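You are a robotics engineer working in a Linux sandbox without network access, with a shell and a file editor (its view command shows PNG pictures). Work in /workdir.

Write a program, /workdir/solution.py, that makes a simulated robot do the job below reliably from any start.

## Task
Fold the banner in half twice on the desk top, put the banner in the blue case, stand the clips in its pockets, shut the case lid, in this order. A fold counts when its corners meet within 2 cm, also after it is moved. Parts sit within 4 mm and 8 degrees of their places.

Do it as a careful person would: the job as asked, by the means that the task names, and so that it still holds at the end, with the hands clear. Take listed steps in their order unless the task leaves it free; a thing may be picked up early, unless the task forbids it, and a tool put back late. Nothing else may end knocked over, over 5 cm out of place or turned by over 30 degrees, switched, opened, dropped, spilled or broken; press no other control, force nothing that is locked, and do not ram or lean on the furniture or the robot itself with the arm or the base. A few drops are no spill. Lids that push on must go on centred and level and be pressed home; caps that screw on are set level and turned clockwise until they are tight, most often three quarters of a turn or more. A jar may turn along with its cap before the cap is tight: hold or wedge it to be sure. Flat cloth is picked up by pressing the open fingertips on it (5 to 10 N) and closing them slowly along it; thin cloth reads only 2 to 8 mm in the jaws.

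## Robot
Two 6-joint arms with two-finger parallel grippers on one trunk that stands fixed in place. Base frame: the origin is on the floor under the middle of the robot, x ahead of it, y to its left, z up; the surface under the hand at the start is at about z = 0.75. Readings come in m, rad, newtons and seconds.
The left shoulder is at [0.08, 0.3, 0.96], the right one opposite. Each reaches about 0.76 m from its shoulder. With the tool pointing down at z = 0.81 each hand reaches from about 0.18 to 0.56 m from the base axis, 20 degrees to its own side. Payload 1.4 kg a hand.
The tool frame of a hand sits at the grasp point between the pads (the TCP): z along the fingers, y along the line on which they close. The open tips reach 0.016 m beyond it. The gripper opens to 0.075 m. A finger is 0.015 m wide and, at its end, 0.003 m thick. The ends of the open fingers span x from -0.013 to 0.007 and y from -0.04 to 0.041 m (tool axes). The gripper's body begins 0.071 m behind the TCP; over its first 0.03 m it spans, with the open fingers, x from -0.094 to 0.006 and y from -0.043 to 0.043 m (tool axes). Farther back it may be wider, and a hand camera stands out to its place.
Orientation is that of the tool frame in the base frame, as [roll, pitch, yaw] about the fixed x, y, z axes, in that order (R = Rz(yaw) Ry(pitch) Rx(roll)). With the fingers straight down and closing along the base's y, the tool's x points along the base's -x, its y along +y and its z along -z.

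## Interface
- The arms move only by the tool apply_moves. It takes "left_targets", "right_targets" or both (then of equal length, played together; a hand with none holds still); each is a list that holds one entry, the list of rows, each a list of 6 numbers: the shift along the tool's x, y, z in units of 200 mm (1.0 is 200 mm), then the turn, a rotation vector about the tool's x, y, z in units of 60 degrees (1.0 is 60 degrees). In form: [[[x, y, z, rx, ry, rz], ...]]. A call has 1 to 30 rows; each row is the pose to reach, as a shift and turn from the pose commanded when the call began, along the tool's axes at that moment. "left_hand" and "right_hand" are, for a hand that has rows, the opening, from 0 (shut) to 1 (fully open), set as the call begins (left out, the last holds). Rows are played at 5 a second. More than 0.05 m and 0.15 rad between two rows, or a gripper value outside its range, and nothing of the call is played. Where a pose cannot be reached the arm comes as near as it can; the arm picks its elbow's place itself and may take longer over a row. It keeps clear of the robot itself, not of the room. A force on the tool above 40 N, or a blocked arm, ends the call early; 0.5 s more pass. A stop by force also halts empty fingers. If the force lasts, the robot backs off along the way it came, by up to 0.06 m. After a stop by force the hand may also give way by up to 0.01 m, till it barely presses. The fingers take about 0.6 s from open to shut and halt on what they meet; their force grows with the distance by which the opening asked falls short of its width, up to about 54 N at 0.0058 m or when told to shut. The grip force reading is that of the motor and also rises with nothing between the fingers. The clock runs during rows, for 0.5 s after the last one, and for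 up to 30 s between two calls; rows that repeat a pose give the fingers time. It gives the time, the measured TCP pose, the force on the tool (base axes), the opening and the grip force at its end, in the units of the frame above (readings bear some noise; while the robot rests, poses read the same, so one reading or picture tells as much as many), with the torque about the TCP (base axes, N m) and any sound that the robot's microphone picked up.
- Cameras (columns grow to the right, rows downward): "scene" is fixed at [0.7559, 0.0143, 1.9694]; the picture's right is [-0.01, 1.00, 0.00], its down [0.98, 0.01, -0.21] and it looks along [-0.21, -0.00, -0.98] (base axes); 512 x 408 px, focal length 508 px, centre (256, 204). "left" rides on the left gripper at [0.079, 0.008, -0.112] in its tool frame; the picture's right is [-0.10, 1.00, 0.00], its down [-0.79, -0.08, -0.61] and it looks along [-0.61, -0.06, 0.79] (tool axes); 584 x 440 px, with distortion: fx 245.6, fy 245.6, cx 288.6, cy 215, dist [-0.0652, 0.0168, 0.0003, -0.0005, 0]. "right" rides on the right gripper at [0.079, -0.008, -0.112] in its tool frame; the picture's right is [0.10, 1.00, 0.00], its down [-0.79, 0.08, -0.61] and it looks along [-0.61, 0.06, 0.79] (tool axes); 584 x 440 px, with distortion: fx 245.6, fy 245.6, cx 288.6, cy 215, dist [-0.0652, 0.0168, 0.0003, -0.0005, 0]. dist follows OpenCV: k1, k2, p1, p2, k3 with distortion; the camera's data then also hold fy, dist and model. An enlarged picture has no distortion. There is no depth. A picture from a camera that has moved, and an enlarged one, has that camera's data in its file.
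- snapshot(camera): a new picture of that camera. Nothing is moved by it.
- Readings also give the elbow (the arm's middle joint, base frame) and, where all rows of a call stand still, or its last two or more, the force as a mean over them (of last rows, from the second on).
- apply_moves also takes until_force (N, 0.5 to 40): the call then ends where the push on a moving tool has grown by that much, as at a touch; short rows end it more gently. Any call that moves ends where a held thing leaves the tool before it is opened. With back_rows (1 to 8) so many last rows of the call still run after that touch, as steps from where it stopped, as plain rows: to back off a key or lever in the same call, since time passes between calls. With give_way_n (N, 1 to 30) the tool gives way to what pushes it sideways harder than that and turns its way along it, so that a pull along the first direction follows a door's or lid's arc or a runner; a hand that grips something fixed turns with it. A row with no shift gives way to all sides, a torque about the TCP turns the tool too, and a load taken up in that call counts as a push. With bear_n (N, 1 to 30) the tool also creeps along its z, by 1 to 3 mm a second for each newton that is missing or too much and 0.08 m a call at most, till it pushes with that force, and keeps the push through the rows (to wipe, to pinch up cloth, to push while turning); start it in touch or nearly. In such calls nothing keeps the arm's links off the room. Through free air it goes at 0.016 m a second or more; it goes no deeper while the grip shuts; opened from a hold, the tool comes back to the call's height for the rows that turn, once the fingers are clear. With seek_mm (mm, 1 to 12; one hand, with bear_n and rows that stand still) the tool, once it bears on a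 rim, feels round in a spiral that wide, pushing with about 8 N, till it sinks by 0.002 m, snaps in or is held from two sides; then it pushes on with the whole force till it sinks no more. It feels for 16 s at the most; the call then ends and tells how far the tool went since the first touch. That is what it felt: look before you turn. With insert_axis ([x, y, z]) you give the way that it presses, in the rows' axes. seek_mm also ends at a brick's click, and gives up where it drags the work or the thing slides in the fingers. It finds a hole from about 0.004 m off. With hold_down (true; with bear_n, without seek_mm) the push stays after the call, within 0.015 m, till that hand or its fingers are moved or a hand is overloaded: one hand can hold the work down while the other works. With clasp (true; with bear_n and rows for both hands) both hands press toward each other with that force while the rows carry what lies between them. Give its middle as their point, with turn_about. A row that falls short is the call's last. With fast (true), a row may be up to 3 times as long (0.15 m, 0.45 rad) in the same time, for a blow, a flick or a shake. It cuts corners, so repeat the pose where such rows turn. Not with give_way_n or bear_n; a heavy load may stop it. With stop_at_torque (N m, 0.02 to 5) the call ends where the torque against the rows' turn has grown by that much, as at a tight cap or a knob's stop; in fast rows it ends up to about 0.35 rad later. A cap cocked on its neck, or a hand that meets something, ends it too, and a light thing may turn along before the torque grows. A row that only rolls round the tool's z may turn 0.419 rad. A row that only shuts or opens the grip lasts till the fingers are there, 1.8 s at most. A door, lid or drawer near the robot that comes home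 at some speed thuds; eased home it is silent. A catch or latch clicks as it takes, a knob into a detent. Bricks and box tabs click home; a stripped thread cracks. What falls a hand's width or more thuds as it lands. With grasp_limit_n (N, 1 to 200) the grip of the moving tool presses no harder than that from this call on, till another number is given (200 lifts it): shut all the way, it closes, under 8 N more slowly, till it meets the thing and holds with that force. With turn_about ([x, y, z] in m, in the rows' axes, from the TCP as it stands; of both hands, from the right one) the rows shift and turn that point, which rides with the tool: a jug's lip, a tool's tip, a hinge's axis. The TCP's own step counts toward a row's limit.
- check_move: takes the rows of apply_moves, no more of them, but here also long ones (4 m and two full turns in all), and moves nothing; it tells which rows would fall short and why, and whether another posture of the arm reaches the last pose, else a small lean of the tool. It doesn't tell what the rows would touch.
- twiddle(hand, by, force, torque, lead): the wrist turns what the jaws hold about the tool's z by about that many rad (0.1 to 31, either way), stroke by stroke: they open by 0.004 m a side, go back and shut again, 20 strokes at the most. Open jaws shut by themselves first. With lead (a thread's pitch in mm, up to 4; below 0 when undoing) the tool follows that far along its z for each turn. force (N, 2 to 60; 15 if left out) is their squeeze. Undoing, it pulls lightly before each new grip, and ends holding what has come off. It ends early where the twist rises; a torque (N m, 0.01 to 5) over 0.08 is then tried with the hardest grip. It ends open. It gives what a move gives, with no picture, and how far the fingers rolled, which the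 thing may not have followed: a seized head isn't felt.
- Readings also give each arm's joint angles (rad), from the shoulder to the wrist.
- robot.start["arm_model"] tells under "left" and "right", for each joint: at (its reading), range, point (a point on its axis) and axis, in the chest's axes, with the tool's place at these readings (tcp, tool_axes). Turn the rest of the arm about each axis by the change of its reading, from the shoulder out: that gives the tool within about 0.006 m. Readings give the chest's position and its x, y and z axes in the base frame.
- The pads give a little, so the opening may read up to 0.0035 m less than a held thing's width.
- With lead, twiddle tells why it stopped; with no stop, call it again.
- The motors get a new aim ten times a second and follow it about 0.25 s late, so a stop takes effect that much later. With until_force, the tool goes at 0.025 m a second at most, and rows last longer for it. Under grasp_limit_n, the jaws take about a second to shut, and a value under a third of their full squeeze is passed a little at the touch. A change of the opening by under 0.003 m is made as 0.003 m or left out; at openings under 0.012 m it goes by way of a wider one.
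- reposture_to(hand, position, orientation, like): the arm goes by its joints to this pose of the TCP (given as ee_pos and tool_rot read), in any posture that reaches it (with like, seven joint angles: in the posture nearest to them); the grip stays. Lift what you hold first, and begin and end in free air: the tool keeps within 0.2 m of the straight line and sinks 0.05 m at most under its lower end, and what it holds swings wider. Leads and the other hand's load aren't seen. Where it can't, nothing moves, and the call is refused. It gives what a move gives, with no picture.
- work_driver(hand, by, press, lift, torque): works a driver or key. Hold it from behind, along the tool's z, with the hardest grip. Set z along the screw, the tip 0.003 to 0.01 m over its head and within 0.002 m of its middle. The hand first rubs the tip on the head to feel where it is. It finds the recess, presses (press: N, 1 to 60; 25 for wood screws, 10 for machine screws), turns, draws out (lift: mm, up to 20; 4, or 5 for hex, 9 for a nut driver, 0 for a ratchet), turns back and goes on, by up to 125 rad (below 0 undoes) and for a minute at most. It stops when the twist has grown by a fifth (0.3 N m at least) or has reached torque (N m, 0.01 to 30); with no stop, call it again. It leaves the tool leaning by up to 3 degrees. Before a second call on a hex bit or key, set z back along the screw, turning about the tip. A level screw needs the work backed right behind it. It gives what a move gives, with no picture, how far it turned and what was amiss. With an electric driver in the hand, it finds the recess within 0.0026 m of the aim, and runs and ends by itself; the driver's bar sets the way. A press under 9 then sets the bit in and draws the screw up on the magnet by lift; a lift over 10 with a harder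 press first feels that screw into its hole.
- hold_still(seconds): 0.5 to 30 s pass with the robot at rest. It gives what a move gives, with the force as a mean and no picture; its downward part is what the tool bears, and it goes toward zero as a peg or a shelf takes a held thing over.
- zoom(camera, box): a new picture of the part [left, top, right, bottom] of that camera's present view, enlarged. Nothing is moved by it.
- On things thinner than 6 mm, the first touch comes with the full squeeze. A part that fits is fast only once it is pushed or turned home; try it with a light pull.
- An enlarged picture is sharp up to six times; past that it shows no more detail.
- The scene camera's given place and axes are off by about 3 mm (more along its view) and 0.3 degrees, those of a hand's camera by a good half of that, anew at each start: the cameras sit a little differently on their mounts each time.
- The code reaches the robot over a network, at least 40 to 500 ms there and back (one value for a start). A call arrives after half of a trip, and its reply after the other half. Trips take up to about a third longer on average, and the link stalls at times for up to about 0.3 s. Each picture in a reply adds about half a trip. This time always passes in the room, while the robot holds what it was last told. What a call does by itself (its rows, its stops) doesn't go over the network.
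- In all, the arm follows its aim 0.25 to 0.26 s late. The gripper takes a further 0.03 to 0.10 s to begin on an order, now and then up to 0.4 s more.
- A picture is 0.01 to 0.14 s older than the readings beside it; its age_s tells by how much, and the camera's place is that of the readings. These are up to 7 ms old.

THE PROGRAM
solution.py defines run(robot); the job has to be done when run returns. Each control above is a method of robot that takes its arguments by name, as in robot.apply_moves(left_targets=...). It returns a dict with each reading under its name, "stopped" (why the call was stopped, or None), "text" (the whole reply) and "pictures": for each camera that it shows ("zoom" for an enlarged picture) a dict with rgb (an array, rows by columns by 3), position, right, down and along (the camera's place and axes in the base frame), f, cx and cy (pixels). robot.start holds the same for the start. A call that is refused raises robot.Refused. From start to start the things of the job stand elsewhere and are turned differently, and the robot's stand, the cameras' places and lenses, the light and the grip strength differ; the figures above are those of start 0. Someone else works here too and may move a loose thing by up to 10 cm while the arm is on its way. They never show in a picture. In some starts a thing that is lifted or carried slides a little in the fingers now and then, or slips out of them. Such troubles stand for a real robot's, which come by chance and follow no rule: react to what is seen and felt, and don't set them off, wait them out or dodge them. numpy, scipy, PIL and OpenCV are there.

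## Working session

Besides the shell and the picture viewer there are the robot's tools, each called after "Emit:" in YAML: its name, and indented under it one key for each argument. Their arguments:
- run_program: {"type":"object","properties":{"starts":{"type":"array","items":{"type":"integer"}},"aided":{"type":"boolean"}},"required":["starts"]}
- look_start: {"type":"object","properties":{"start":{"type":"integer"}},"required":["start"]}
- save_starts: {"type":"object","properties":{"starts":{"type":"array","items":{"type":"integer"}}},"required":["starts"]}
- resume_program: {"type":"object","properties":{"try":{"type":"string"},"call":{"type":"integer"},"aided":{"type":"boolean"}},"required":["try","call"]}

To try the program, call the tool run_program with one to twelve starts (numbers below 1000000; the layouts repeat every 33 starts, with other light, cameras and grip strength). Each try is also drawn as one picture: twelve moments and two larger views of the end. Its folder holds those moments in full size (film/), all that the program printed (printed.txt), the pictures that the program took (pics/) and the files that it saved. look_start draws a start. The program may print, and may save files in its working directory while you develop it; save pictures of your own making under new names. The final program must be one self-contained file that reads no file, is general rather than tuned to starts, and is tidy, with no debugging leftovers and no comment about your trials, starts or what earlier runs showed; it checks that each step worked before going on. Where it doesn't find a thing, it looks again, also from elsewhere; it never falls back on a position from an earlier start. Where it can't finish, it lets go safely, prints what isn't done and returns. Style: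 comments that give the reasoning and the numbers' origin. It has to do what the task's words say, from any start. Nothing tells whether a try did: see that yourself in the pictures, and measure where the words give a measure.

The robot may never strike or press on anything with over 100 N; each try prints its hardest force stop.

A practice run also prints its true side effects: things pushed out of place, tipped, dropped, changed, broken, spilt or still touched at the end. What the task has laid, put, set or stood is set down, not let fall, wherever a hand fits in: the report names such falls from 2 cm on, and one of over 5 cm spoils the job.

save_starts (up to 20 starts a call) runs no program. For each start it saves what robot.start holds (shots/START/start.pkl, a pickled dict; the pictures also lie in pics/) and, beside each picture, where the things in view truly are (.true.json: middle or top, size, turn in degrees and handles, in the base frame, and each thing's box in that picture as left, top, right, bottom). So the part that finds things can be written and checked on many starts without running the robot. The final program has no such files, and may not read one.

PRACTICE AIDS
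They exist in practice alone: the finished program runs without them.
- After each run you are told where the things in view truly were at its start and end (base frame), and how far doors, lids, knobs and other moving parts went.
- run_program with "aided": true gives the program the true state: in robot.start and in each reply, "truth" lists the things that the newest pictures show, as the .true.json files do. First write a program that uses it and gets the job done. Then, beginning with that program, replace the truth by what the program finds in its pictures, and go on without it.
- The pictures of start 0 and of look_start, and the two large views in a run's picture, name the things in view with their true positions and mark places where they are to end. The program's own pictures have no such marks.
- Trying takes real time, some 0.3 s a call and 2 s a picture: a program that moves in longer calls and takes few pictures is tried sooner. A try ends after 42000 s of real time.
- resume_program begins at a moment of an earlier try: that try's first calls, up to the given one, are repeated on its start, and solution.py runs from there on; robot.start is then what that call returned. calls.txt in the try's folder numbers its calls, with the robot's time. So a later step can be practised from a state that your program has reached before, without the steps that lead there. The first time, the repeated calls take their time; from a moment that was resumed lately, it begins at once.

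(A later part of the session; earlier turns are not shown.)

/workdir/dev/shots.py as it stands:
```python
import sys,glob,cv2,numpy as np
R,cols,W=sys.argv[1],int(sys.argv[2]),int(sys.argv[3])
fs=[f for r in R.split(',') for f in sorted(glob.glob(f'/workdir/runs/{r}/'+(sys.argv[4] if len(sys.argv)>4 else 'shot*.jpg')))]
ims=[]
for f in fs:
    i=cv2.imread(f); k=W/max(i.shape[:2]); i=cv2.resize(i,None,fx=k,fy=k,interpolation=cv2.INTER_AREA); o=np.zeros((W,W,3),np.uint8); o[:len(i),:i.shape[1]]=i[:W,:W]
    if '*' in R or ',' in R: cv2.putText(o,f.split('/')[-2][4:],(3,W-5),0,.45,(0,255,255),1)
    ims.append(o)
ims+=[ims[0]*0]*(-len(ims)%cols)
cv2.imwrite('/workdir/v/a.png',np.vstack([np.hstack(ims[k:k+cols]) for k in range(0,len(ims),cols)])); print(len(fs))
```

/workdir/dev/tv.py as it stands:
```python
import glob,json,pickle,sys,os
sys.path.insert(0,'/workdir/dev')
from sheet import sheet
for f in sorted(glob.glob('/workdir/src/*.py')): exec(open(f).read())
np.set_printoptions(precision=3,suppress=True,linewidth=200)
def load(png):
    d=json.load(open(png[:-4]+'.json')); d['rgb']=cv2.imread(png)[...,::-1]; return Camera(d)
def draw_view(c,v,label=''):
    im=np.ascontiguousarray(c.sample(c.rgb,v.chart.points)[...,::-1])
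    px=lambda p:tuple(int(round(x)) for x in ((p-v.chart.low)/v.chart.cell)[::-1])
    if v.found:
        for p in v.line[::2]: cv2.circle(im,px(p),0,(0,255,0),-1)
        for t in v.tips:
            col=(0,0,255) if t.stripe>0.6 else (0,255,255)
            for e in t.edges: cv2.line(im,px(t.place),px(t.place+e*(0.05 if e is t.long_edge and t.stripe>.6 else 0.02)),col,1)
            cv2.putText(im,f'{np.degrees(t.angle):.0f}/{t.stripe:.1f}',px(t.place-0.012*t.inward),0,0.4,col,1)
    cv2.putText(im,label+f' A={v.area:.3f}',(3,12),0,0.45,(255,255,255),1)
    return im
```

```bash
cd /workdir; cat dev/dbg.py; cat src/30_bannerview.py
```

```text
import time as _time, pickle as _pickle
_T0=_time.time()
_A=[None]
def log(*x):
    t=_A[0].state['time'] if _A[0] else 0
    with open('log.txt','a') as f: print(f"[{t}|{_time.time()-_T0:.0f}]",*x,file=f)
def thing(r,name): return [t for t in r.get('truth',[]) if t['name']==name]
def show(a,tag,hands=HANDS):
    _A[0]=a
    for h in hands:
        p,R=a.pose(h)
        log(tag,h[0],p.round(3),'err',np.round((p-a.aim[h][0])*1000).astype(int),np.round(np.degrees(turn_between(a.aim[h][1],R))).astype(int),'F',a.state[h+'_force'],'gap',a.gap(h),(a.state['stopped'] or '')[:90])
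def mm(v): return str(np.round(np.asarray(v)*1000).astype(int).tolist()).replace(' ','')
def corners(r):
    t=thing(r,'banner')
    return np.array(t[0]['own_corners']) if t else None
def ban(r,tag=''):
    t=thing(r,'banner')
    if t:
        C=np.array(t[0]['own_corners'])
        log('  ban',tag,mm(C-[0,0,.75]),t[0].get('lies_open'),mm(t[0]['top_z']-.75),mm([norm(C[i]-C[(i+1)%4]) for i in range(4)])); return C
def hung(s,tag,hand='left'):
    s.eyes.robot.snapshot(camera='scene'); C=corners(s.eyes.robot.last)
    if C is not None and tag in('single','taut'): log('  ',tag,[mm(np.linalg.norm(C-fingertips(s.arms.pose(h)),axis=1)/10) for h in ([hand] if tag=='single' else HANDS)])
    elif C is not None: log('  ',tag,mm((C-s.arms.pose(hand)[0])/10),mm([norm(C[i]-C[(i+1)%4]) for i in range(4)]))
def proj0(c,p):
    d=np.array(p)-c['position']; z=d@c['along']
    return np.array([c['cx']+c['f']*(d@c['right'])/z,c['cy']+c['f']*(d@c['down'])/z])
def zoom_at(robot,c,p,half):
    u=proj0(c,p); r=half*c['f']/((np.array(p)-c['position'])@c['along'])
    box=[max(0,int(u[0]-r)),max(0,int(u[1]-r)),min(512,int(u[0]+r)),min(408,int(u[1]+r))]
    return robot.zoom(camera='scene',box=box)
def lean(hand,p,yaw=None,tmin=0.0,room=0.2):
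    o=outward(hand,p)
    for t in np.arange(tmin,1.5,0.05):
        R=tool(o if yaw is None else yaw,t,o)
        if joint_room(hand,np.array(p),R)>room: return np.array(p),R
    log('unreachable',hand,p); return np.array(p),tool(o if yaw is None else yaw,0.6,o)
import re as _re
CAP=[400]
class TimeUp(BaseException): pass
class Spy:
    "keeps the truth of the last picture"
    def __init__(s,r): s.r=r; s.start=r.start; s.last=r.start; s.Refused=r.Refused; s.n=0; s.t=0; s.ex=''
    def __getattr__(s,k):
        f=getattr(s.r,k)
        def g(*a,**kw):
            out=f(*a,**kw); s.n+=1
            s.t=out.get('time',getattr(s,'t',0))
            if out.get('pictures'): s.last=out
            if out.get('stopped'): log('STOP',out['stopped'].split(';')[0].replace('stopped in ','').replace('the force on the tool passed its limit at','FORCE')[:70],*([] if 'left the tool' in out['stopped'] else [(out[h+'_ee_pos'],out[h+'_force'],np.round(out[h+'_joint angles'],2).tolist(),len(kw.get(h+'_targets',[[]])[0]),np.round(kw.get(h+'_targets',[[[0]]])[0][-1],2).tolist()) for h in HANDS if h+' hand' in out['stopped']]))
            if k not in('snapshot','zoom'):
                ex=[l for l in out.get('text','').splitlines() if l.strip() and not _re.match(r'(time|left_|right_|chest|stopped)',l) and 'stopped in row' not in l and 'joints allow' not in l and 'stops so far' not in l]
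                if ex and ' '.join(ex)!=getattr(s,'ex',''): s.ex=' '.join(ex); log('TEXT',s.n,s.ex[:330])
            if s.t>CAP[0]: raise TimeUp()
            return out
        return g
def run(robot):
    import traceback
    try: main(Spy(robot))
    except TimeUp: log('TIME UP')
    except Exception: log(traceback.format_exc()[-900:])
_N=[0]
def save_view(v,label=''):
    im=np.ascontiguousarray(v.camera.sample(v.camera.rgb,v.chart.points)[...,::-1])
    px=lambda p:tuple(int(round(x)) for x in ((p-v.chart.low)/v.chart.cell)[::-1])
    if v.found:
        for p in v.line[::3]: cv2.circle(im,px(p),0,(0,255,0),-1)
        for t in v.tips:
            col=(0,255,255)
            for e in t.edges: cv2.line(im,px(t.place),px(t.place+e*0.02),col,1)
            cv2.putText(im,f'{np.degrees(t.angle):.0f}',px(t.place-0.016*t.inward),0,0.6,col,2)
    cv2.putText(im,label+f' A={v.area:.3f}',(3,im.shape[0]-8),0,0.7,(255,255,255),2)
    _N[0]+=1; cv2.imwrite(f'view{_N[0]:02d}.jpg',im)
CK={}
def checkpoint(tag,a,e,extra=None):
    A={k:v for k,v in vars(a).items() if k!='robot'}; A['state']={k:v for k,v in a.state.items() if k not in('pictures','truth')}
    E={k:v for k,v in vars(e).items() if k not in('robot','arms','overview','case','first_case')}
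    ov=dict(vars(e.overview)); ov['rgb']=e.overview.rgb.shape
    _pickle.dump(dict(n=a.robot.n,A=A,E=E,ov=ov,case=vars(e.case),first=vars(e.first_case),extra=extra,t=a.robot.t),open(f'ck_{tag}.pkl','wb'))
    log('checkpoint',tag,a.robot.n)
def restore(robot):
    import base64
    cks=[_pickle.loads(base64.b64decode(v)) for v in CK.values()]
    c=min(cks,key=lambda c:abs(c['t']-robot.start['time'])); log('restored',c['n'],c['t'],robot.start['time'])
    def mk(cls,d): o=cls.__new__(cls); vars(o).update(d); return o
    a=mk(Arms,c['A']); a.robot=robot; e=mk(Eyes,c['E']); e.robot,e.arms=robot,a
    e.overview=mk(Camera,c['ov']); e.overview.rgb=np.zeros(c['ov']['rgb'],np.uint8); e.case=mk(Case,c['case']); e.first_case=mk(Case,c['first'])
    robot.n=c['n']; _A[0]=a; robot.extra=c['extra']
    return a,e
def begin(robot):
    if CK and robot.start.get('time',1)>0: return restore(robot)
    a=Arms(robot); _A[0]=a; e=Eyes(robot,a)
    a.follow({k:[(a.aim[k][0]+[0,0,0.04],a.aim[k][1]),PARKED[k]] for k in HANDS},speed=0.4)
    Crew(a,e).locate_case(); calibrate(e); checkpoint('cal',a,e)
    return a,e
def start_no():
    import os,re
    return os.getcwd()
def which(robot):
    "layout number from the truth"
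    b=thing(robot.start,'banner')[0]['own_corners'][0]
    return min(LAYOUTS,key=lambda k:norm(np.array(LAYOUTS[k])-b))
def tclips(robot): log('  true',[(t['centre'],t['yaw'],t['tilt']) for t in robot.last.get('truth',[]) if 'clip' in t['name'] or t['name']=='blue case'])
LAYOUTS={0: [0.41, 0.13, 0.774], 1: [0.371, 0.095, 0.752], 2: [0.264, 0.204, 0.766], 3: [0.355, 0.111, 0.76], 4: [0.384, 0.037, 0.776], 5: [0.43, -0.028, 0.779], 6: [0.461, 0.215, 0.751], 7: [0.455, 0.172, 0.764], 8: [0.339, 0.218, 0.768], 9: [0.455, 0.103, 0.768], 10: [0.451, 0.269, 0.766], 11: [0.374, 0.198, 0.764], 12: [0.416, 0.285, 0.763], 13: [0.463, 0.358, 0.768], 14: [0.434, 0.213, 0.751], 15: [0.409, 0.361, 0.765], 16: [0.43, -0.039, 0.76], 17: [0.359, 0.042, 0.765], 18: [0.434, 0.183, 0.754], 19: [0.412, 0.157, 0.77], 20: [0.351, 0.272, 0.754], 21: [0.394, 0.184, 0.766], 22: [0.449, 0.252, 0.764], 23: [0.359, 0.181, 0.765], 24: [0.354, 0.311, 0.776], 25: [0.341, 0.253, 0.765], 26: [0.44, 0.336, 0.768], 27: [0.438, 0.376, 0.759], 28: [0.355, 0.179, 0.762], 29: [0.404, -0.034, 0.76], 30: [0.4, 0.203, 0.773], 31: [0.424, 0.162, 0.751], 32: [0.388, 0.235, 0.758]}
def dbg_view(v,s): save_view(v); ban(s.eyes.robot.last)
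def dbg_hung(s,*a): hung(s,*a)
_V={}
def dbg_near(v,hand): _V[hand]=v
def dbg_corner(ex,c,hand):
    v=_V[hand]
    log('  corner',hand[0],'exp',mm(ex.place),'got',c and (mm(c.place-ex.place),mm(c.missing)))
    im=np.ascontiguousarray(v.camera.sample(v.camera.rgb,v.chart.points)[...,::-1])
    px=lambda p:tuple(int(round(x)) for x in ((p-v.chart.low)/v.chart.cell)[::-1])
    if v.found:
        for p in v.line[v.seen][::3]: cv2.circle(im,px(p),0,(0,255,0),-1)
    cv2.circle(im,px(ex.place),2,(255,255,0),-1)
    if c: cv2.circle(im,px(c.place),2,(0,0,255),-1)
    _N[0]+=1; cv2.imwrite(f'corner{_N[0]:02d}.jpg',im)
def dbg_pinch(s,ps,tag):
    a=s.arms
    for p in ps:
        q,R=a.pose(p.hand); t=fingertips((q,R))-fingertips(p.pose(0))
        p.note=(getattr(p,'note','') if tag!='press' else '')+f" {tag} {1000*t[:2]@p.closing:.0f},{1000*t[:2]@across(p.closing):.0f},{1000*t[2]:.0f}"
        if tag=='up': log('pinch',p.hand[0],mm(p.tip.place),f'ang {np.degrees(p.tip.angle):.0f} yaw {np.degrees(p.yaw):.0f} tilt {p.tilt:.1f} askew {np.degrees(np.arccos(min(1,p.closing@p.tip.inward))):.0f}',p.note,'gap',a.gap(p.hand))
        if tag=='up': s.eyes.robot.snapshot(camera=p.hand)
def inlane(C,lane): return mm([[*lane.local(c[:2]-lane.origin),c[2]-.75] for c in C])
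def dbg_release(s,tag,lane,places):
    a=s.arms
    if tag in('down','open','pinched'):
        for h in HANDS:
            if stride(a.aim[h],PARKED[h])>.01: s.eyes.robot.snapshot(camera=h)
    C=corners(s.eyes.robot.last)
    if tag=='down': log('  tips',[(inlane([fingertips(a.pose(h))],lane),places and mm(lane.local(fingertips(a.pose(h))[:2]-places[h])),round(np.degrees(yaw_of(a.pose(h)[1])-lane.slant)),round(float(np.arccos(-a.pose(h)[1][2,2])),2)) for h in HANDS])
    if C is not None: log('  ',tag,inlane(C,lane))
def truth_now(s):
    s.eyes.robot.snapshot(camera='scene'); return corners(s.eyes.robot.last)
def dbg_halves(s,tag,lane):
    C=truth_now(s)
    if C is None: return
    m=(fingertips(s.arms.pose('left'))+fingertips(s.arms.pose('right')))/2
    log('  ',tag,mm([[*lane.local((c-m)[:2]),(c-m)[2]] for c in C]),'span',mm(s.span()))
def dbg_single(s,hand,lane):
    C=truth_now(s); s.eyes.robot.snapshot(camera=hand)
    if C is None: return
    m=fingertips(s.arms.pose(hand)); log('   hung1',mm([[*lane.local((c-m)[:2]),(c-m)[2]] for c in C]),'gap',s.arms.gap(hand))
def dbg_fold(s,n,lane):
    C=corners(s.eyes.robot.last)
    if C is None: return True
    if n==1:
        i=np.argsort(C[:,:2]@lane.left); e=[]
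        for k in (i[2:],i[:2]):
            k=k[np.argsort(C[k,2])]; e.append(C[k[1]]-C[k[0]])
        worst=max(map(norm,e)); log('FOLD1 true',mm(worst),'top-bottom l,r',[mm([*lane.local(x[:2]),x[2]]) for x in e],inlane(C,lane))
    else:
        worst=max(norm(p-q) for p in C for q in C); log('FOLD%d true'%n,mm(worst),inlane(C,lane))
    checkpoint(f'fold{n}',s.arms,s.eyes,(lane.origin,lane.slant))
    s.worst=worst
    if n<3:
        save_view(lane.view,f"{s.arms.state['time']:.0f} F{n} {1000*worst:.0f}")
        for k in ([0,1] if n==1 else [int(lane.near[1].place[0]<lane.near[0].place[0])]): shot2(s.eyes,lane.near[k],f'{s.arms.state["time"]:.0f} F{n} {1000*worst:.0f}')
    return worst<(.06 if n==1 else .09)
def dbg_pocket(s,pocket):
    T=s.eyes.robot.last.get('truth',[]); c=[t for t in T if t['name']=='blue case']
    cl=[t for t in T if 'clip' in t['name']]
    if cl:
        q=s.arms.pose('right')[0]; t=min(cl,key=lambda t:norm(np.array(t['centre'])-q))
        o=np.array(c[0]['centre'][:2]) if c else s.case.place
        log('    true',mm(np.array(t['centre'])-[o[0]+POCKET_X,o[1]+pocket,.769]),t['yaw'],t['tilt'],c and (c[0]['centre'][:2],c[0]['yaw']),'F',s.arms.state['right_force'])
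def dbg_steps(s,pocket,steps):
    if not getattr(s,'stepwise',False): yield steps; return
    for part in (steps[:2],steps[2:3],steps[3:4],steps[4:]):
        yield part
        if part[-1] is not steps[-1]: s.eyes.robot.snapshot(camera='right'); dbg_pocket(s,pocket)
def dbg_lid(s,tag,shift):
    s.eyes.robot.snapshot(camera='right'); a=s.arms
    log('lid',tag,'shift',mm(shift),'err',mm(a.pose('right')[0]-a.aim['right'][0]),'gap',a.gap('right'),a.state['right_force'],[(t['name'],t.get('now'),t.get('centre')) for t in s.eyes.robot.last.get('truth',[]) if t['name'] in('case lid','blue case')])
def dbg_seated(s,pocket):
    cam=s.eyes.from_hand('right'); case=s.eyes.case_from('right',cam); dbg_pocket(s,pocket)
    if case: seated_in(cam,*case,pocket)
_K=[0]
def shot(e,hand,p,r,tag):
    "zoomed picture round p with the true corners drawn in"
    robot=e.robot
    if hand=='scene':
        cam=e.scene(box_corners(np.array(p)-[r,r,0],np.array(p)+[r,r,0.01]))
    else:
        a=e.arms; c0=e.from_hand(hand); u=np.clip(c0.pixels(np.array(p)),r,[584-r,440-r])
        cam=Camera(robot.zoom(camera=hand,box=[int(u[0]-r),int(u[1]-r),int(u[0]+r),int(u[1]+r)])['pictures']['zoom'])
        (ra,rx),(pt,ax)=a.reading(hand),a.pose(hand)
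        cam=cam.moved(np.append(pt-ra,turn_between(rx,ax)),ra); cam=cam.moved((e.mount_error[hand].reshape(2,3)@ax.T).ravel(),pt)
    im=np.clip(cam.rgb[...,::-1]*1.4,0,255).astype(np.uint8).copy(); C=ban(robot.last,tag)
    for c in ([] if C is None else C):
        u,v=(tuple(int(x) for x in np.clip(cam.pixels(q),-999,1999)) for q in (c,at(c,0))); cv2.circle(im,u,3,(0,0,255),-1); cv2.line(im,u,v,(0,255,0),1)
    cv2.putText(im,tag,(3,22),0,.7,(0,255,255),2); _K[0]+=1; cv2.imwrite(f'shot{_K[0]:02d}.jpg',im); return C
def shot2(e,t,tag):
    global log
    keep,log=log,lambda *x:None
    try: shot(e,'scene',at(t.place+0.025*t.inward,0),0.06,tag)
    finally: log=keep
def dbg_view(v,s): save_view(v,f"{s.arms.state['time']:.0f}")
def dbg_sheet(s,sheet):
    C=corners(s.eyes.robot.last)
    if C is None or sheet.view.area<.06: return
    i=np.argsort(C[:,:2]@sheet.ahead); out=[]
    for k in (i[:2],i[2:]):
        for j in k[np.argsort(-C[k,:2]@sheet.left)]: out.append(f'{j}:'+mm([*sheet.local(C[j,:2]-sheet.origin),C[j,2]-.75]))
    log('  TRUE',' '.join(out))
def dbg_enough(s,sheet,turns): return turns>=getattr(s,'enough',9) and s.is_open(sheet)
def dbg_keel(s,tag,strip):
    o=strip.point(0.1); cam=s.eyes.scene(box_corners(at(o,0)-[.17,.25,0],at(o,0)+[.17,.25,.01])); C=corners(s.eyes.robot.last)
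    _K[0]+=1; im=np.clip(cam.rgb[...,::-1]*1.3,0,255).astype(np.uint8).copy(); cv2.putText(im,tag,(3,22),0,.7,(0,255,255),2); cv2.imwrite(f'shot{_K[0]:02d}.jpg',im)
    if C is not None: log('  keel',tag,inlane(C,strip),[s.arms.gap(h) for h in HANDS])
def dbg_hover(s,ps):
    if getattr(s,'hover',0) and len(ps)==1: s.eyes.robot.snapshot(camera=ps[0].hand)
# ---------------------------------------------------------------------------------------------
# Seeing the banner
# ---------------------------------------------------------------------------------------------

LONG, SHORT = 0.42, 0.297  # the banner's sides, measured where it lay flat


class Tip:
    """A pointed place of the banner's outline, with the two edges that leave it."""

    def __init__(self, place, edges, index=0):
        self.place, self.edges, self.index = place, edges, index
        self.inward = unit(edges[0] + edges[1])
        self.angle = float(np.arccos(np.clip(edges[0] @ edges[1], -1, 1)))
        self.lack = 0.0  # by how much the cloth falls short of it

    @classmethod
    def square(cls, place, inward):
        return cls(place, [heading(bearing(inward) + side * np.pi / 4) for side in (-1, 1)])

    @classmethod
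    def side(cls, place, inward):
        """A place on a straight edge."""
        tip = cls(place, [-across(inward), across(inward)])
        tip.inward = inward
        return tip


class BannerView:
    """The banner's outline on the desk and the tips of that outline, from one picture."""

    def __init__(self, camera, low, high, height=0.002):
        self.camera = camera
        self.chart = chart = Chart(low, high, height)
        self.tint = camera.sample(np.where(camera.hidden, 0, purpleness(camera.rgb)), chart.points)
        self.hidden = cv2.dilate(camera.sample(camera.hidden.astype(np.uint8), chart.points, 1), disc(4))
        self.hidden[[0, 1, -2, -1]] = self.hidden[:, [0, 1, -2, -1]] = 1
        ground = cv2.morphologyEx((self.tint > 0.3).astype(np.uint8), cv2.MORPH_OPEN, disc(1))
        # The print is too pale to tell from the floor by itself, but it is never far from the ground colour.
        mask = ground | (cv2.morphologyEx(ground, cv2.MORPH_CLOSE, disc(11)) & (self.tint > 0.06))
        labels, count = ndimage.label(ndimage.binary_fill_holes(cv2.morphologyEx(mask, cv2.MORPH_CLOSE, disc(2))))
        sizes = np.bincount(labels.ravel(), minlength=2)[1:]
        self.mask = labels == 1 + sizes.argmax()
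        self.area = sizes.max() * chart.cell**2
        self.found = self.area > 4e-4
        self.tips, self.line = [], np.zeros((0, 2))
        if self.found:
            self.middle = chart.points[self.mask][:, :2].mean(0)
            self.line = self._even(chart.outline(self.mask))
            self.seen = chart.read(self.hidden, self.line) == 0
            self.tips = self._find_tips()

    @staticmethod
    def _even(line):
        """The outline smoothed and with one point for each millimetre."""
        line = ndimage.gaussian_filter1d(line, 1.5, axis=0, mode="wrap")
        line = np.vstack([line, line[:1]])
        run = np.append(0, np.cumsum(np.linalg.norm(np.diff(line, axis=0), axis=1)))
        steps = np.arange(0, run[-1], 0.001)
        return np.column_stack([np.interp(steps, run, line[:, k]) for k in (0, 1)])

    def _find_tips(self):
        line = self.line
        ahead, behind = np.roll(line, -18, 0) - line, np.roll(line, 18, 0) - line
        opening = (np.arctan2(behind[:, 1], behind[:, 0]) - np.arctan2(ahead[:, 1], ahead[:, 0])) % (2 * np.pi)
        sharpest = (opening == ndimage.minimum_filter1d(opening, 31, mode="wrap")) & (opening < np.radians(140))
        return [self._tip_at(index) for index in np.flatnonzero(sharpest & self.seen)]

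    def _tip_at(self, index):
        sides = [self.line[(index + sign * np.arange(5, 26)) % len(self.line)] for sign in (1, -1)]
        edges = [unit(side[10:].mean(0) - side[:10].mean(0)) for side in sides]
        tip = Tip(self.line[index], edges, index)
        if tip.angle > np.radians(150):
            tip.inward = across(unit(edges[0] - edges[1]))
        return tip

    def tip_toward(self, direction):
        """The place of the outline that sticks out farthest in a direction."""
        index = int(np.argmax(self.line @ direction))
        return min([tip for tip in self.tips if norm(tip.place - self.line[index]) < 0.012] or [self._tip_at(index)],
                   key=lambda tip: tip.angle)

    def straight(self, index, steps):
        """A point of the line that fits the outline these steps on from an index, and its direction."""
        part = self.line[(index + steps) % len(self.line)]
        way = np.linalg.svd(part - part.mean(0), full_matrices=False)[2][0]
        return part.mean(0), way * np.sign(way @ (part[-1] - part[0]))

    def corner_toward(self, direction):
        """The corner farthest in a direction, placed where its two edges would meet even if it is turned in."""
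        corner = self.tip_toward(direction)
        for _ in range(2):
            (first, onward), (second, back) = (self.straight(corner.index, sign * np.arange(28, 86)) for sign in (1, -1))
            if abs(onward @ back) < 0.9:
                place = first + onward * np.linalg.solve(np.column_stack([onward, -back]), second - first)[0]
                gaps = np.linalg.norm(self.line - place, axis=1)
                corner = Tip(place, [onward, back], int(gaps.argmin()))
                corner.lack = max(0.0, -cv2.pointPolygonTest(self.line.astype(np.float32), tuple(map(float, place)), True))
        return corner

    def along_edge(self, corner, sign, distance):
        """The place on the outline that far from a corner, counterclockwise if the sign is 1."""
        order = (corner.index + sign * np.arange(len(self.line))) % len(self.line)
        index = order[np.argmax(np.linalg.norm(self.line[order] - corner.place, axis=1) >= distance)]
        return Tip.side(self.line[index], across(self.straight(index, np.arange(-22, 41) * sign)[1] * sign))

    def printed(self, lane, aheads, lefts):
        """The share of the banner that shows print in this part of a lane."""
        local = lane.local(self.chart.points[..., :2] - lane.origin)
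        part = (cv2.erode(self.mask.astype(np.uint8), disc(4)) > 0) & (self.hidden == 0)
        for axis, (low, high) in enumerate((aheads, lefts)):
            part &= (low < local[..., axis]) & (local[..., axis] < high)
        return (self.tint[part] < 0.3).sum() / (part.sum() + 100)


class Lane:
    """A strip of the desk along which the banner is drawn out; its trailing edge comes to rest at the origin."""

    def __init__(self, origin, slant, cost=0.0):
        self.origin, self.slant, self.cost = np.array(origin), slant, cost
        self.ahead, self.left = heading(slant), across(heading(slant))

    @classmethod
    def behind(cls, tips):
        """The lane that starts at an end of the banner, given as its left and right tip."""
        return cls((tips[0].place + tips[1].place) / 2, bearing(tips[0].place - tips[1].place) - np.pi / 2)

    def point(self, ahead, left=0.0):
        return self.origin + ahead * self.ahead + left * self.left

    def local(self, way):
        return np.stack([way @ self.ahead, way @ self.left], -1)

    def sides(self, ahead, width):
        """The places that far ahead on the left and the right edge of a cloth in the lane."""
        return [Tip.side(self.point(ahead, side * width / 2), -side * self.left) for side in (1, -1)]

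    def ends(self, depth, left=0.0):
        """The places on the far and the near edge of a cloth in the lane."""
        return [Tip.side(self.point(depth, left), -self.ahead), Tip.side(self.point(0, left), self.ahead)]


class Sheet(Lane):
    """The banner as a lane of about the given slant that starts between its two near corners."""

    def __init__(self, view, slant):
        way = Lane([0, 0], slant)
        self.view, self.near = view, [view.corner_toward(0.8 * side * way.left - way.ahead) for side in (1, -1)]
        lane = Lane.behind(self.near)
        super().__init__(lane.origin, lane.slant)
        self.width = norm(self.near[0].place - self.near[1].place)
        local = self.local(view.line - self.origin)
        self.extent = np.ptp(local, axis=0)
        # The depth in each of five strips, which a layer that sticks out adds to.
        strips = [local[abs(local[:, 1] - share * self.width) < 0.06 * self.width, 0] for share in (0.4, 0.2, 0, -0.2, -0.4)]
        self.depths = np.array([np.ptp(strip) if len(strip) else 0.0 for strip in strips])
        self.depth = float(np.median(self.depths))
        log('sheet', mm(self.origin), round(self.slant, 2), 'w', mm(self.width), 'd', mm(self.depths), 'ext', mm(self.extent), 'corners', [(mm(c.lack), round(np.degrees(c.angle))) for c in self.near], 'A', round(view.area, 3))

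    def on_sides(self, distance):
        """The places on the left and the right edge that far from the near corners."""
        return [self.view.along_edge(corner, sign, distance) for corner, sign in zip(self.near, (-1, 1))]
```

View /workdir/start0/pics/000_scene.png

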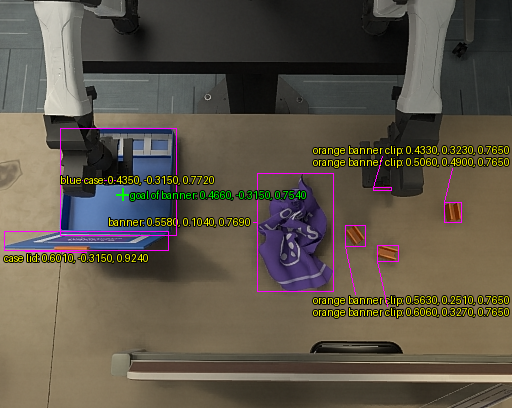

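```bash
cd /workdir; for r in 032 033 034 035 036; do echo == $r; ls runs/${r}_start7 | tr '\n' ' '; echo; cut -c1-260 runs/${r}_start7/log.txt; done
```

```text
== 032
calls.txt ck_fold1.pkl ck_fold2.pkl film film.png log.txt pics printed.txt shot01.jpg shot02.jpg shot03.jpg shot04.jpg shot05.jpg shot06.jpg solution.py view01.jpg view02.jpg view03.jpg view04.jpg view05.jpg 
[0|2306] restored 381 614.2 278.4
[280.5|2313] sheet [300,150] -0.04 w 415 d [256,254,255,256,258] ext [259,416] corners [('4', 91), ('3', 89)] A 0.106
[280.5|2314] plan ([('[457,351]', 86, 0), ('[440,-61]', 88, 0)], '[298,108]') 9.2
[295.8|2388] pinch l [457,351] ang 180 yaw 86 tilt 0.0 askew 90  press 1,-1,-3 shut -1,-0,-3 up -2,1,26 gap 0.002
[295.8|2391] pinch r [440,-61] ang 180 yaw 88 tilt 0.0 askew 90  press 0,2,3 shut 4,1,3 up 2,3,22 gap 0.002
[302.4|2437]    still [[3,205,-132],[16,207,-131],[25,-207,-132],[4,-204,-134]] span 379
[307.1|2471]    down [[-125,203,-11],[-121,208,-11],[-119,-210,-11],[-122,-207,-11]] span 376
[314.9|2507] sheet [298,108] -0.01 w 417 d [147,146,146,147,146] ext [149,418] corners [('4', 91), ('5', 88)] A 0.061
[314.9|2507] FOLD1 true 6 top-bottom l,r ['[4,5,0]', '[-3,2,0]'] [[1,204,1],[4,209,1],[9,-208,1],[6,-206,1]]
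[314.9|2507] checkpoint fold1 406
[314.9|2512] plan [('[444,107]', 0, 0), ('[352,108]', 0, 0.15)] [375,209] -1.35 1.9 aside 9
[331.5|2633] pinch l [444,107] ang 180 yaw -0 tilt 0.0 askew 90  press 0,-0,-1 shut 5,-1,-1 up 1,0,24 gap 0.0017
[331.5|2640]   keel pleat [[14,191,1],[17,198,1],[37,-203,1],[35,-199,1]] [0.0017, 0.0403]
[336.1|2681]   keel drawn [[23,159,1],[23,168,1],[51,-181,1],[50,-177,1]] [0.0017, 0.0403]
[350.4|2828] pinch r [352,108] ang 180 yaw -0 tilt 0.1 askew 90  press -2,-0,8 shut -1,3,8 up -1,4,25 gap 0.0116
[350.4|2835]   keel taken [[7,130,2],[10,145,1],[27,-154,1],[26,-149,2]] [0.0017, 0.0116]
[359.6|2912]    still [[-1,-69,-182],[-51,69,-239],[23,73,-245],[19,-60,-160]] span 95
[372.9|3042]    down [[-154,-96,-14],[-220,82,-14],[-211,128,-13],[-68,-58,-13]] span 92
[380.3|3095] sheet [403,213] -1.16 w 264 d [67,158,216,217,218] ext [242,263] corners [('28', 57), ('3', 91)] A 0.043
[380.3|3095] FOLD2 true 240 [[4,-132,1],[-24,59,1],[-7,104,2],[97,-112,2]]
[380.3|3095] checkpoint fold2 441
== 033
calls.txt ck_fold1.pkl ck_fold2.pkl ck_fold3.pkl film film.png log.txt pics printed.txt shot01.jpg shot02.jpg shot03.jpg shot04.jpg shot05.jpg shot06.jpg solution.py view01.jpg view02.jpg view03.jpg view04.jpg view05.jpg view06.jpg 
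[0|2] restored 381 614.2 278.4
[280.5|7] KEEL_DRAG=0.0; KEEL_IN=0.004
[280.5|11] sheet [300,150] -0.04 w 416 d [256,255,256,256,258] ext [259,416] corners [('4', 91), ('3', 89)] A 0.106
[280.5|11] plan ([('[458,352]', 86, 0), ('[440,-61]', 88, 0)], '[298,108]') 8.9
[295.9|125] pinch l [458,352] ang 180 yaw 86 tilt 0.0 askew 90  press 2,-1,-3 shut -1,-1,-3 up -2,1,26 gap 0.002
[295.9|128] pinch r [440,-61] ang 180 yaw 88 tilt 0.0 askew 90  press -0,3,3 shut 4,1,3 up -1,1,20 gap 0.002
[302.5|185]    still [[3,204,-133],[17,206,-132],[22,-207,-133],[2,-205,-134]] span 380
[307.2|224]    down [[-124,203,-12],[-119,208,-12],[-118,-209,-12],[-121,-207,-12]] span 377
[314.6|260] sheet [299,108] -0.0 w 416 d [146,146,146,147,146] ext [149,419] corners [('6', 89), ('4', 89)] A 0.061
[314.6|260] FOLD1 true 8 top-bottom l,r ['[5,6,0]', '[-3,2,0]'] [[2,202,1],[6,208,1],[9,-209,1],[6,-207,1]]
[314.6|260] checkpoint fold1 406
[314.6|265] plan [('[445,108]', 0, 0), ('[303,108]', 0, 0)] [375,209] -1.35 1.9 aside 9
[331.5|389] pinch l [445,108] ang 180 yaw -0 tilt 0.0 askew 90  press 0,-0,-1 shut 3,-1,-1 up -1,0,23 gap 0.0026
[331.5|396]   keel pleat [[16,189,1],[20,195,1],[25,-195,1],[22,-193,1]] [0.0026, 0.0403]
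[335.4|429]   keel drawn [[18,193,1],[22,199,1],[26,-195,1],[23,-194,1]] [0.0026, 0.0403]
[353.2|611] pinch r [303,108] ang 180 yaw -0 tilt 0.0 askew 90  press -2,-1,6 shut -3,1,6 up -2,-0,22 gap 0.003
[353.2|618]   keel taken [[-12,160,1],[3,180,1],[15,-185,1],[3,-171,2]] [0.0026, 0.003]
[362.2|714]    still [[33,-58,-168],[30,-56,-192],[33,-56,-193],[64,-69,-160]] span 100
[375.3|880]    down [[-155,-87,-14],[-180,-59,-14],[-179,-65,-14],[-128,-97,-14]] span 96
[382.9|953] sheet [360,195] -1.4 w 136 d [210,217,224,229,214] ext [230,177] corners [('1', 95), ('14', 101)] A 0.032
[382.9|953] FOLD2 true 63 [[29,-74,1],[2,-48,1],[4,-54,1],[55,-82,1]]
[382.9|953] checkpoint fold2 443
[382.9|957] case [430,-315] [ -0.3 104.8] 0.93
[382.9|957] STOW ('[397,-19]', 0)
[395.9|1024] pinch r [397,-19] ang 180 yaw 10 tilt 0.0 askew 0  press 1,3,7 shut 3,-6,4 up 33,4,17 gap 0.0017
[395.9|1031]    lifted [[13,-30,-25],[16,-27,-25],[15,-27,-25],[13,-32,-25]] [42,6,56,20]
[403.3|1109]    over [[24,-71,-24],[28,-69,-23],[28,-69,-23],[24,-71,-24]] [47,4,42,2]
[411.4|1174] case [430,-315] [ -0.3 104.8] 0.94
[411.4|1176] STOWED x [-36,123] y [-96,108]
[411.4|1176] FOLD3 true 47 [[398,-214,5],[434,-191,24],[431,-191,22],[399,-213,5]]
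[411.4|1176] checkpoint fold3 464
[411.4|1176] STOW RESULT True
== 034
calls.txt ck_fold1.pkl ck_fold2.pkl film film.png log.txt pics printed.txt shot01.jpg shot02.jpg shot03.jpg shot04.jpg shot05.jpg shot06.jpg solution.py view01.jpg view02.jpg view03.jpg view04.jpg view05.jpg 
[0|2] restored 381 614.2 278.4
[280.5|7] cloth.stow=lambda p:0
[280.5|12] sheet [300,150] -0.04 w 416 d [256,255,256,256,258] ext [259,416] corners [('4', 91), ('3', 89)] A 0.106
[280.5|13] plan ([('[458,352]', 86, 0), ('[440,-61]', 88, 0)], '[298,168]') 10.4
[295.8|134] pinch l [458,352] ang 180 yaw 86 tilt 0.0 askew 90  press 1,-1,-2 shut -1,-1,-3 up -1,1,26 gap 0.002
[295.8|137] pinch r [440,-61] ang 180 yaw 88 tilt 0.0 askew 90  press 0,3,3 shut 3,1,3 up -1,1,19 gap 0.002
[302.8|202]    still [[3,205,-131],[16,207,-130],[17,-207,-135],[8,-206,-135]] span 380
[307.5|250]    down [[-126,202,-12],[-120,208,-12],[-120,-210,-12],[-122,-209,-12]] span 379
[315.6|294] sheet [298,167] -0.0 w 416 d [147,147,147,147,146] ext [149,419] corners [('5', 90), ('3', 89)] A 0.061
[315.6|294] FOLD1 true 7 top-bottom l,r ['[5,5,0]', '[-1,1,0]'] [[0,203,1],[5,208,1],[6,-208,1],[5,-207,1]]
[315.6|294] checkpoint fold1 406
[315.6|299] plan [('[445,167]', 0, 0), ('[342,167]', 0, 0.75)] [407,202] -1.5 1.1
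[332.0|420] pinch l [445,167] ang 180 yaw -0 tilt 0.0 askew 90  press 0,0,-1 shut 8,-1,-1 up 0,-1,25 gap 0.0017
[332.0|427]   keel pleat [[18,184,1],[21,194,1],[49,-205,1],[47,-198,2]] [0.0017, 0.0403]
[334.6|451]   keel drawn [[21,160,1],[22,172,1],[48,-192,1],[48,-184,2]] [0.0017, 0.0403]
[355.9|719] pinch r [342,167] ang 180 yaw -0 tilt 0.8 askew 90  press 2,-24,13 risen -0,2,16 up -2,3,15 gap 0.003
[355.9|729]   keel taken [[4,144,1],[4,158,1],[56,-148,1],[50,-129,1]] [0.0017, 0.003]
[365.7|896]    still [[8,-67,-184],[12,-49,-207],[12,-94,-143],[31,-76,-125]] span 109
[380.0|1098]    down [[-150,-91,-15],[-174,-78,-15],[-100,-98,-15],[-67,-51,-15]] span 109
[388.1|1162] sheet [385,191] -1.39 w 136 d [224,222,222,222,219] ext [225,168] corners [('1', 98), ('10', 96)] A 0.034
[388.1|1162] FOLD2 true 111 [[23,-72,1],[1,-57,1],[73,-86,1],[111,-42,1]]
[388.1|1162] checkpoint fold2 449
== 035
calls.txt ck_fold1.pkl film film.png log.txt pics printed.txt shot01.jpg shot02.jpg solution.py view01.jpg view02.jpg view03.jpg 
[0|1] restored 381 614.2 278.4
[280.5|6] pass
[280.5|10] sheet [300,150] -0.04 w 416 d [256,255,256,256,258] ext [259,416] corners [('4', 91), ('3', 89)] A 0.106
[280.5|12] plan ([('[458,352]', 86, 0), ('[440,-61]', 88, 0)], '[348,78]') 9.3
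[296.3|117] pinch l [458,352] ang 180 yaw 86 tilt 0.0 askew 90  press -2,1,-2 shut 0,1,-3 up 2,-2,26 gap 0.002
[296.3|121] pinch r [440,-61] ang 180 yaw 88 tilt 0.0 askew 90  press -0,1,3 shut 5,1,3 up -1,1,20 gap 0.002
[303.6|190]    still [[3,205,-133],[14,202,-132],[25,-213,-125],[-5,-206,-132]] span 380
[308.7|243]    down [[-125,201,-11],[-120,201,-12],[-105,-216,-12],[-114,-208,-12]] span 376
[316.7|285] sheet [352,74] 0.01 w 418 d [146,145,146,147,145] ext [149,420] corners [('3', 92), ('9', 88)] A 0.061
[316.7|285] FOLD1 true 12 top-bottom l,r ['[-5,0,1]', '[-10,7,0]'] [[0,206,2],[5,206,1],[16,-209,1],[6,-202,1]]
[316.7|285] checkpoint fold1 406
== 036
calls.txt ck_fold1.pkl ck_fold2.pkl film film.png log.txt pics printed.txt shot01.jpg shot02.jpg shot03.jpg shot04.jpg shot05.jpg shot06.jpg solution.py view01.jpg view02.jpg view03.jpg view04.jpg view05.jpg 
[0|1] restored 381 614.2 278.4
[280.5|7] pass
[280.5|10] sheet [300,150] -0.04 w 416 d [256,255,256,256,258] ext [259,416] corners [('4', 91), ('3', 89)] A 0.106
[280.5|12] plan ([('[458,352]', 86, 0), ('[440,-61]', 88, 0)], '[298,108]') 9.0
[296.5|141] pinch l [458,352] ang 180 yaw 86 tilt 0.0 askew 90  press 2,-0,-2 shut -1,0,-3 up -2,2,26 gap 0.002
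[296.5|145] pinch r [440,-61] ang 180 yaw 88 tilt 0.0 askew 90  press -1,2,3 shut 4,1,3 up -1,1,20 gap 0.002
[303.5|213]    still [[0,206,-131],[12,202,-131],[24,-212,-125],[2,-206,-134]] span 380
[308.3|263]    down [[-124,200,-12],[-120,199,-13],[-105,-218,-13],[-115,-210,-13]] span 376
[316.5|310] sheet [302,103] 0.01 w 418 d [146,145,146,148,146] ext [148,419] corners [('3', 92), ('9', 88)] A 0.061
[316.5|310] FOLD1 true 13 top-bottom l,r ['[-4,1,1]', '[-10,8,0]'] [[0,206,2],[4,205,1],[15,-210,1],[5,-202,1]]
[316.5|310] checkpoint fold1 406
[316.5|316] plan [('[448,103]', -90, 0), ('[302,103]', 90, 0)] [682,4,-732] [377,262] -1.5 1.8
[328.3|370] STOP row 1 (right hand): the held thing left the tool
[332.6|398] pinch r [302,103] ang 180 yaw 90 tilt 0.0 askew 0  press -1,2,7 shut 24,3,7 up 25,-3,18 gap 0.0013
[332.6|405]   keel near [[-3,193,1],[2,200,1],[9,-186,1],[0,-169,2]] [0.0399, 0.0013]
[335.5|430]   keel aside [[-7,186,1],[-2,194,1],[10,-188,1],[0,-171,2]] [0.0399, 0.0013]
[348.2|564] pinch l [448,103] ang 180 yaw -90 tilt 0.0 askew 0  press -1,1,1 shut -1,1,0 up 24,-1,23 gap 0.0
[359.2|702] pinch l [448,103] ang 180 yaw -90 tilt 0.0 askew 0  press -0,-1,-0 shut 8,2,0 up 30,-2,22 gap 0.0026
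[359.2|713]   keel taken [[-4,188,1],[-1,196,1],[32,-192,1],[23,-177,2]] [0.0026, 0.0013]
[359.2|746] TEXT 440 right hand out of reach, approached as far as the arm can: row 7 (row 7: the arm would meet the robot's body; short by 0.004 m and 0.07 rad)
[362.2|765] TEXT 441 right hand out of reach, approached as far as the arm can: row 1 (row 1: the arm would meet the robot's body; short by 0.011 m and 0.087 rad)
[363.1|831] STOP row 16 (right hand): the held thing left the tool
[373.7|862] sheet [298,327] -2.54 w 42 d [0,0,0,0,0] ext [220,314] corners [('30', 57), ('67', 33)] A 0.038
[373.7|862] FOLD2 true 321 [[167,203,1],[36,36,1],[82,353,1],[91,338,2]]
[373.7|862] checkpoint fold2 448
```

```bash
cd /workdir; cat dev/kfit.py; head -5 runs/036_start7/calls.txt | cut -c1-200; sed -n '170,215p' runs/036_start7/calls.txt | cut -c1-100; cat dev/r.sh; grep -h "two\|layer\|press" runs/026_start*/log.txt | head -5
```

```text
exec(open('dev/tv.py').read())
rows=[]
for s in (3,9):
    D=pickle.load(open(f'runs/008_start{s}/D.pkl','rb'))
    for d in D:
        if d['tag'] in('bigh','push','small','low','uph'):
            for h in HANDS:
                if d['tag'] in('push','low','uph') and h=='left': continue
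                S=d['s']; q=joints_for(h,np.array(S[h+'_ee_pos']),Rotation.from_euler('xyz',S[h+'_tool_rot']).as_matrix())[0]; qc=joints_for(h,*d['aim'][h])[0]
                J=jacobian(h,q); tau=J.T@np.r_[S[h+'_force'],S[h+'_ft_torque']]
                rows.append((s,h,d['tag'],qc-q,tau))
                if d['tag'] in('push','low') : print(s,d['tag'],np.degrees(qc-q).round(1),tau.round(2),S[h+'_force'],np.round(S[h+'_ee_pos'],4),S['stopped'] and 'stop')
for s in (3,9):
  for h in HANDS:
    E=np.array([r[3] for r in rows if r[0]==s and r[1]==h]);T=np.array([r[4] for r in rows if r[0]==s and r[1]==h])
    print(s,h,[ (np.polyfit(E[:,j],T[:,j],1).round(1).tolist(),np.corrcoef(E[:,j],T[:,j])[0,1].round(2)) for j in range(6)])
1 2.0 s apply_moves
2 2.2 s snapshot
3 2.9 s zoom
4 3.3 s zoom
5 5.5 s apply_moves
170 272.7 s apply_moves
171 276.9 s apply_moves
172 277.1 s zoom
173 277.6 s zoom
174 278.0 s zoom
175 278.4 s zoom
176 279.6 s reposture_to
177 280.5 s reposture_to
178 280.8 s zoom
179 281.4 s zoom
180 286.4 s apply_moves
181 287.8 s apply_moves
182 289.1 s apply_moves
183 290.9 s apply_moves
184 292.8 s apply_moves
185 295.1 s apply_moves
186 296.5 s apply_moves
187 296.7 s snapshot
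188 297.1 s snapshot
189 299.2 s apply_moves
190 301.4 s apply_moves
191 303.5 s apply_moves
192 303.7 s snapshot
193 308.3 s apply_moves
194 308.6 s snapshot
195 310.2 s apply_moves
196 311.6 s apply_moves
197 313.0 s apply_moves
198 316.5 s apply_moves
199 316.7 s zoom
200 317.3 s zoom
201 317.8 s zoom
202 318.1 s zoom
203 324.3 s apply_moves
204 324.5 s snapshot
205 326.0 s apply_moves
206 327.4 s apply_moves
207 328.3 s apply_moves
208 330.3 s apply_moves
209 331.3 s apply_moves
210 332.6 s apply_moves
211 332.9 s snapshot
212 333.2 s zoom
213 335.5 s apply_moves
214 335.7 s zoom
215 339.4 s apply_moves
#!/bin/bash
# r.sh eN ckfile... : build with embedded checkpoints
cd /workdir; E=$1; shift; cat src/*.py dev/dbg.py dev/$E.py > solution.py
python3 - "$@" <<'P'
import sys,base64,pickle
with open('solution.py','a') as f:
    for p in sys.argv[1:]:
        b=open(p,'rb').read(); c=pickle.loads(b); print(p,'call',c['n'],'t',c['t'])
        f.write(f"CK[{p!r}]={base64.b64encode(b)!r}\n")
P
python3 -m py_compile solution.py && echo built
[104.5|381] pinch l [417,126] ang 54 yaw -87 tilt 0.0 askew 0  press -0,-0,-1 shut 29,1,-1 up 20,3,22 gap 0.0
[116.7|497] pinch l [417,126] ang 54 yaw -87 tilt 0.0 askew 0  press 2,-0,-0 shut 37,-3,1 up 28,2,23 gap 0.0022
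[143.9|750] pinch r [394,-122] ang 85 yaw -12 tilt 0.0 askew 0  press -1,-3,3 shut 27,-5,3 up 22,-2,18 gap 0.0018
[188.8|1121] pinch l [360,126] ang 100 yaw -103 tilt 0.0 askew 0  press -3,2,-1 shut 29,1,-1 up 26,-0,25 gap 0.002
[235.4|1527] pinch l [249,160] ang 71 yaw 15 tilt 0.0 askew 45  press -5,-6,-1 shut 15,-5,-1 up 30,7,28 gap 0.0018
```

```bash
cd /workdir; python3 dev/shots.py 033_start7 3 400; ls runs/033_start7/pics | grep png | tr '\n' ' '; grep -h -i "lab2\|depth" runs/026_start*/log.txt | cut -c1-220 | head -40; sed -n '/def take_keel/,$p' runs/033_start7/solution.py | head -70
```

```text
6
210_zoom.png 213_zoom.png 214_zoom.png 223_left.png 224_right.png 228_scene.png 230_scene.png 235_zoom.png 236_zoom.png 237_zoom.png 238_zoom.png 240_left.png 248_left.png 249_zoom.png 251_zoom.png 253_right.png 261_right.png 262_zoom.png 267_scene.png 270_scene.png 275_zoom.png 276_zoom.png 277_zoom.png 278_zoom.png 280_right.png 288_right.png 289_scene.png 291_scene.png 297_zoom.png 298_zoom.png [388.0|2969]   layers depth 0.020 [[-3,-101,1],[-2,109,2],[-1,117,2],[47,-121,19]] F 12.7 gap 0.0021
[344.7|2409]   layers depth 0.045 [[2,146,1],[-5,-80,1],[-4,-131,1],[36,110,1]] F 21.9 gap 0.002
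[265.6|1719]   layers depth 0.020 [[17,139,7],[33,-115,1],[6,-106,5],[18,121,1]] F 8.1 gap 0.0027
[280.2|1839]   layers depth 0.045 [[0,139,3],[16,-100,2],[-4,-115,2],[-3,108,1]] F 25.1 gap 0.002
```

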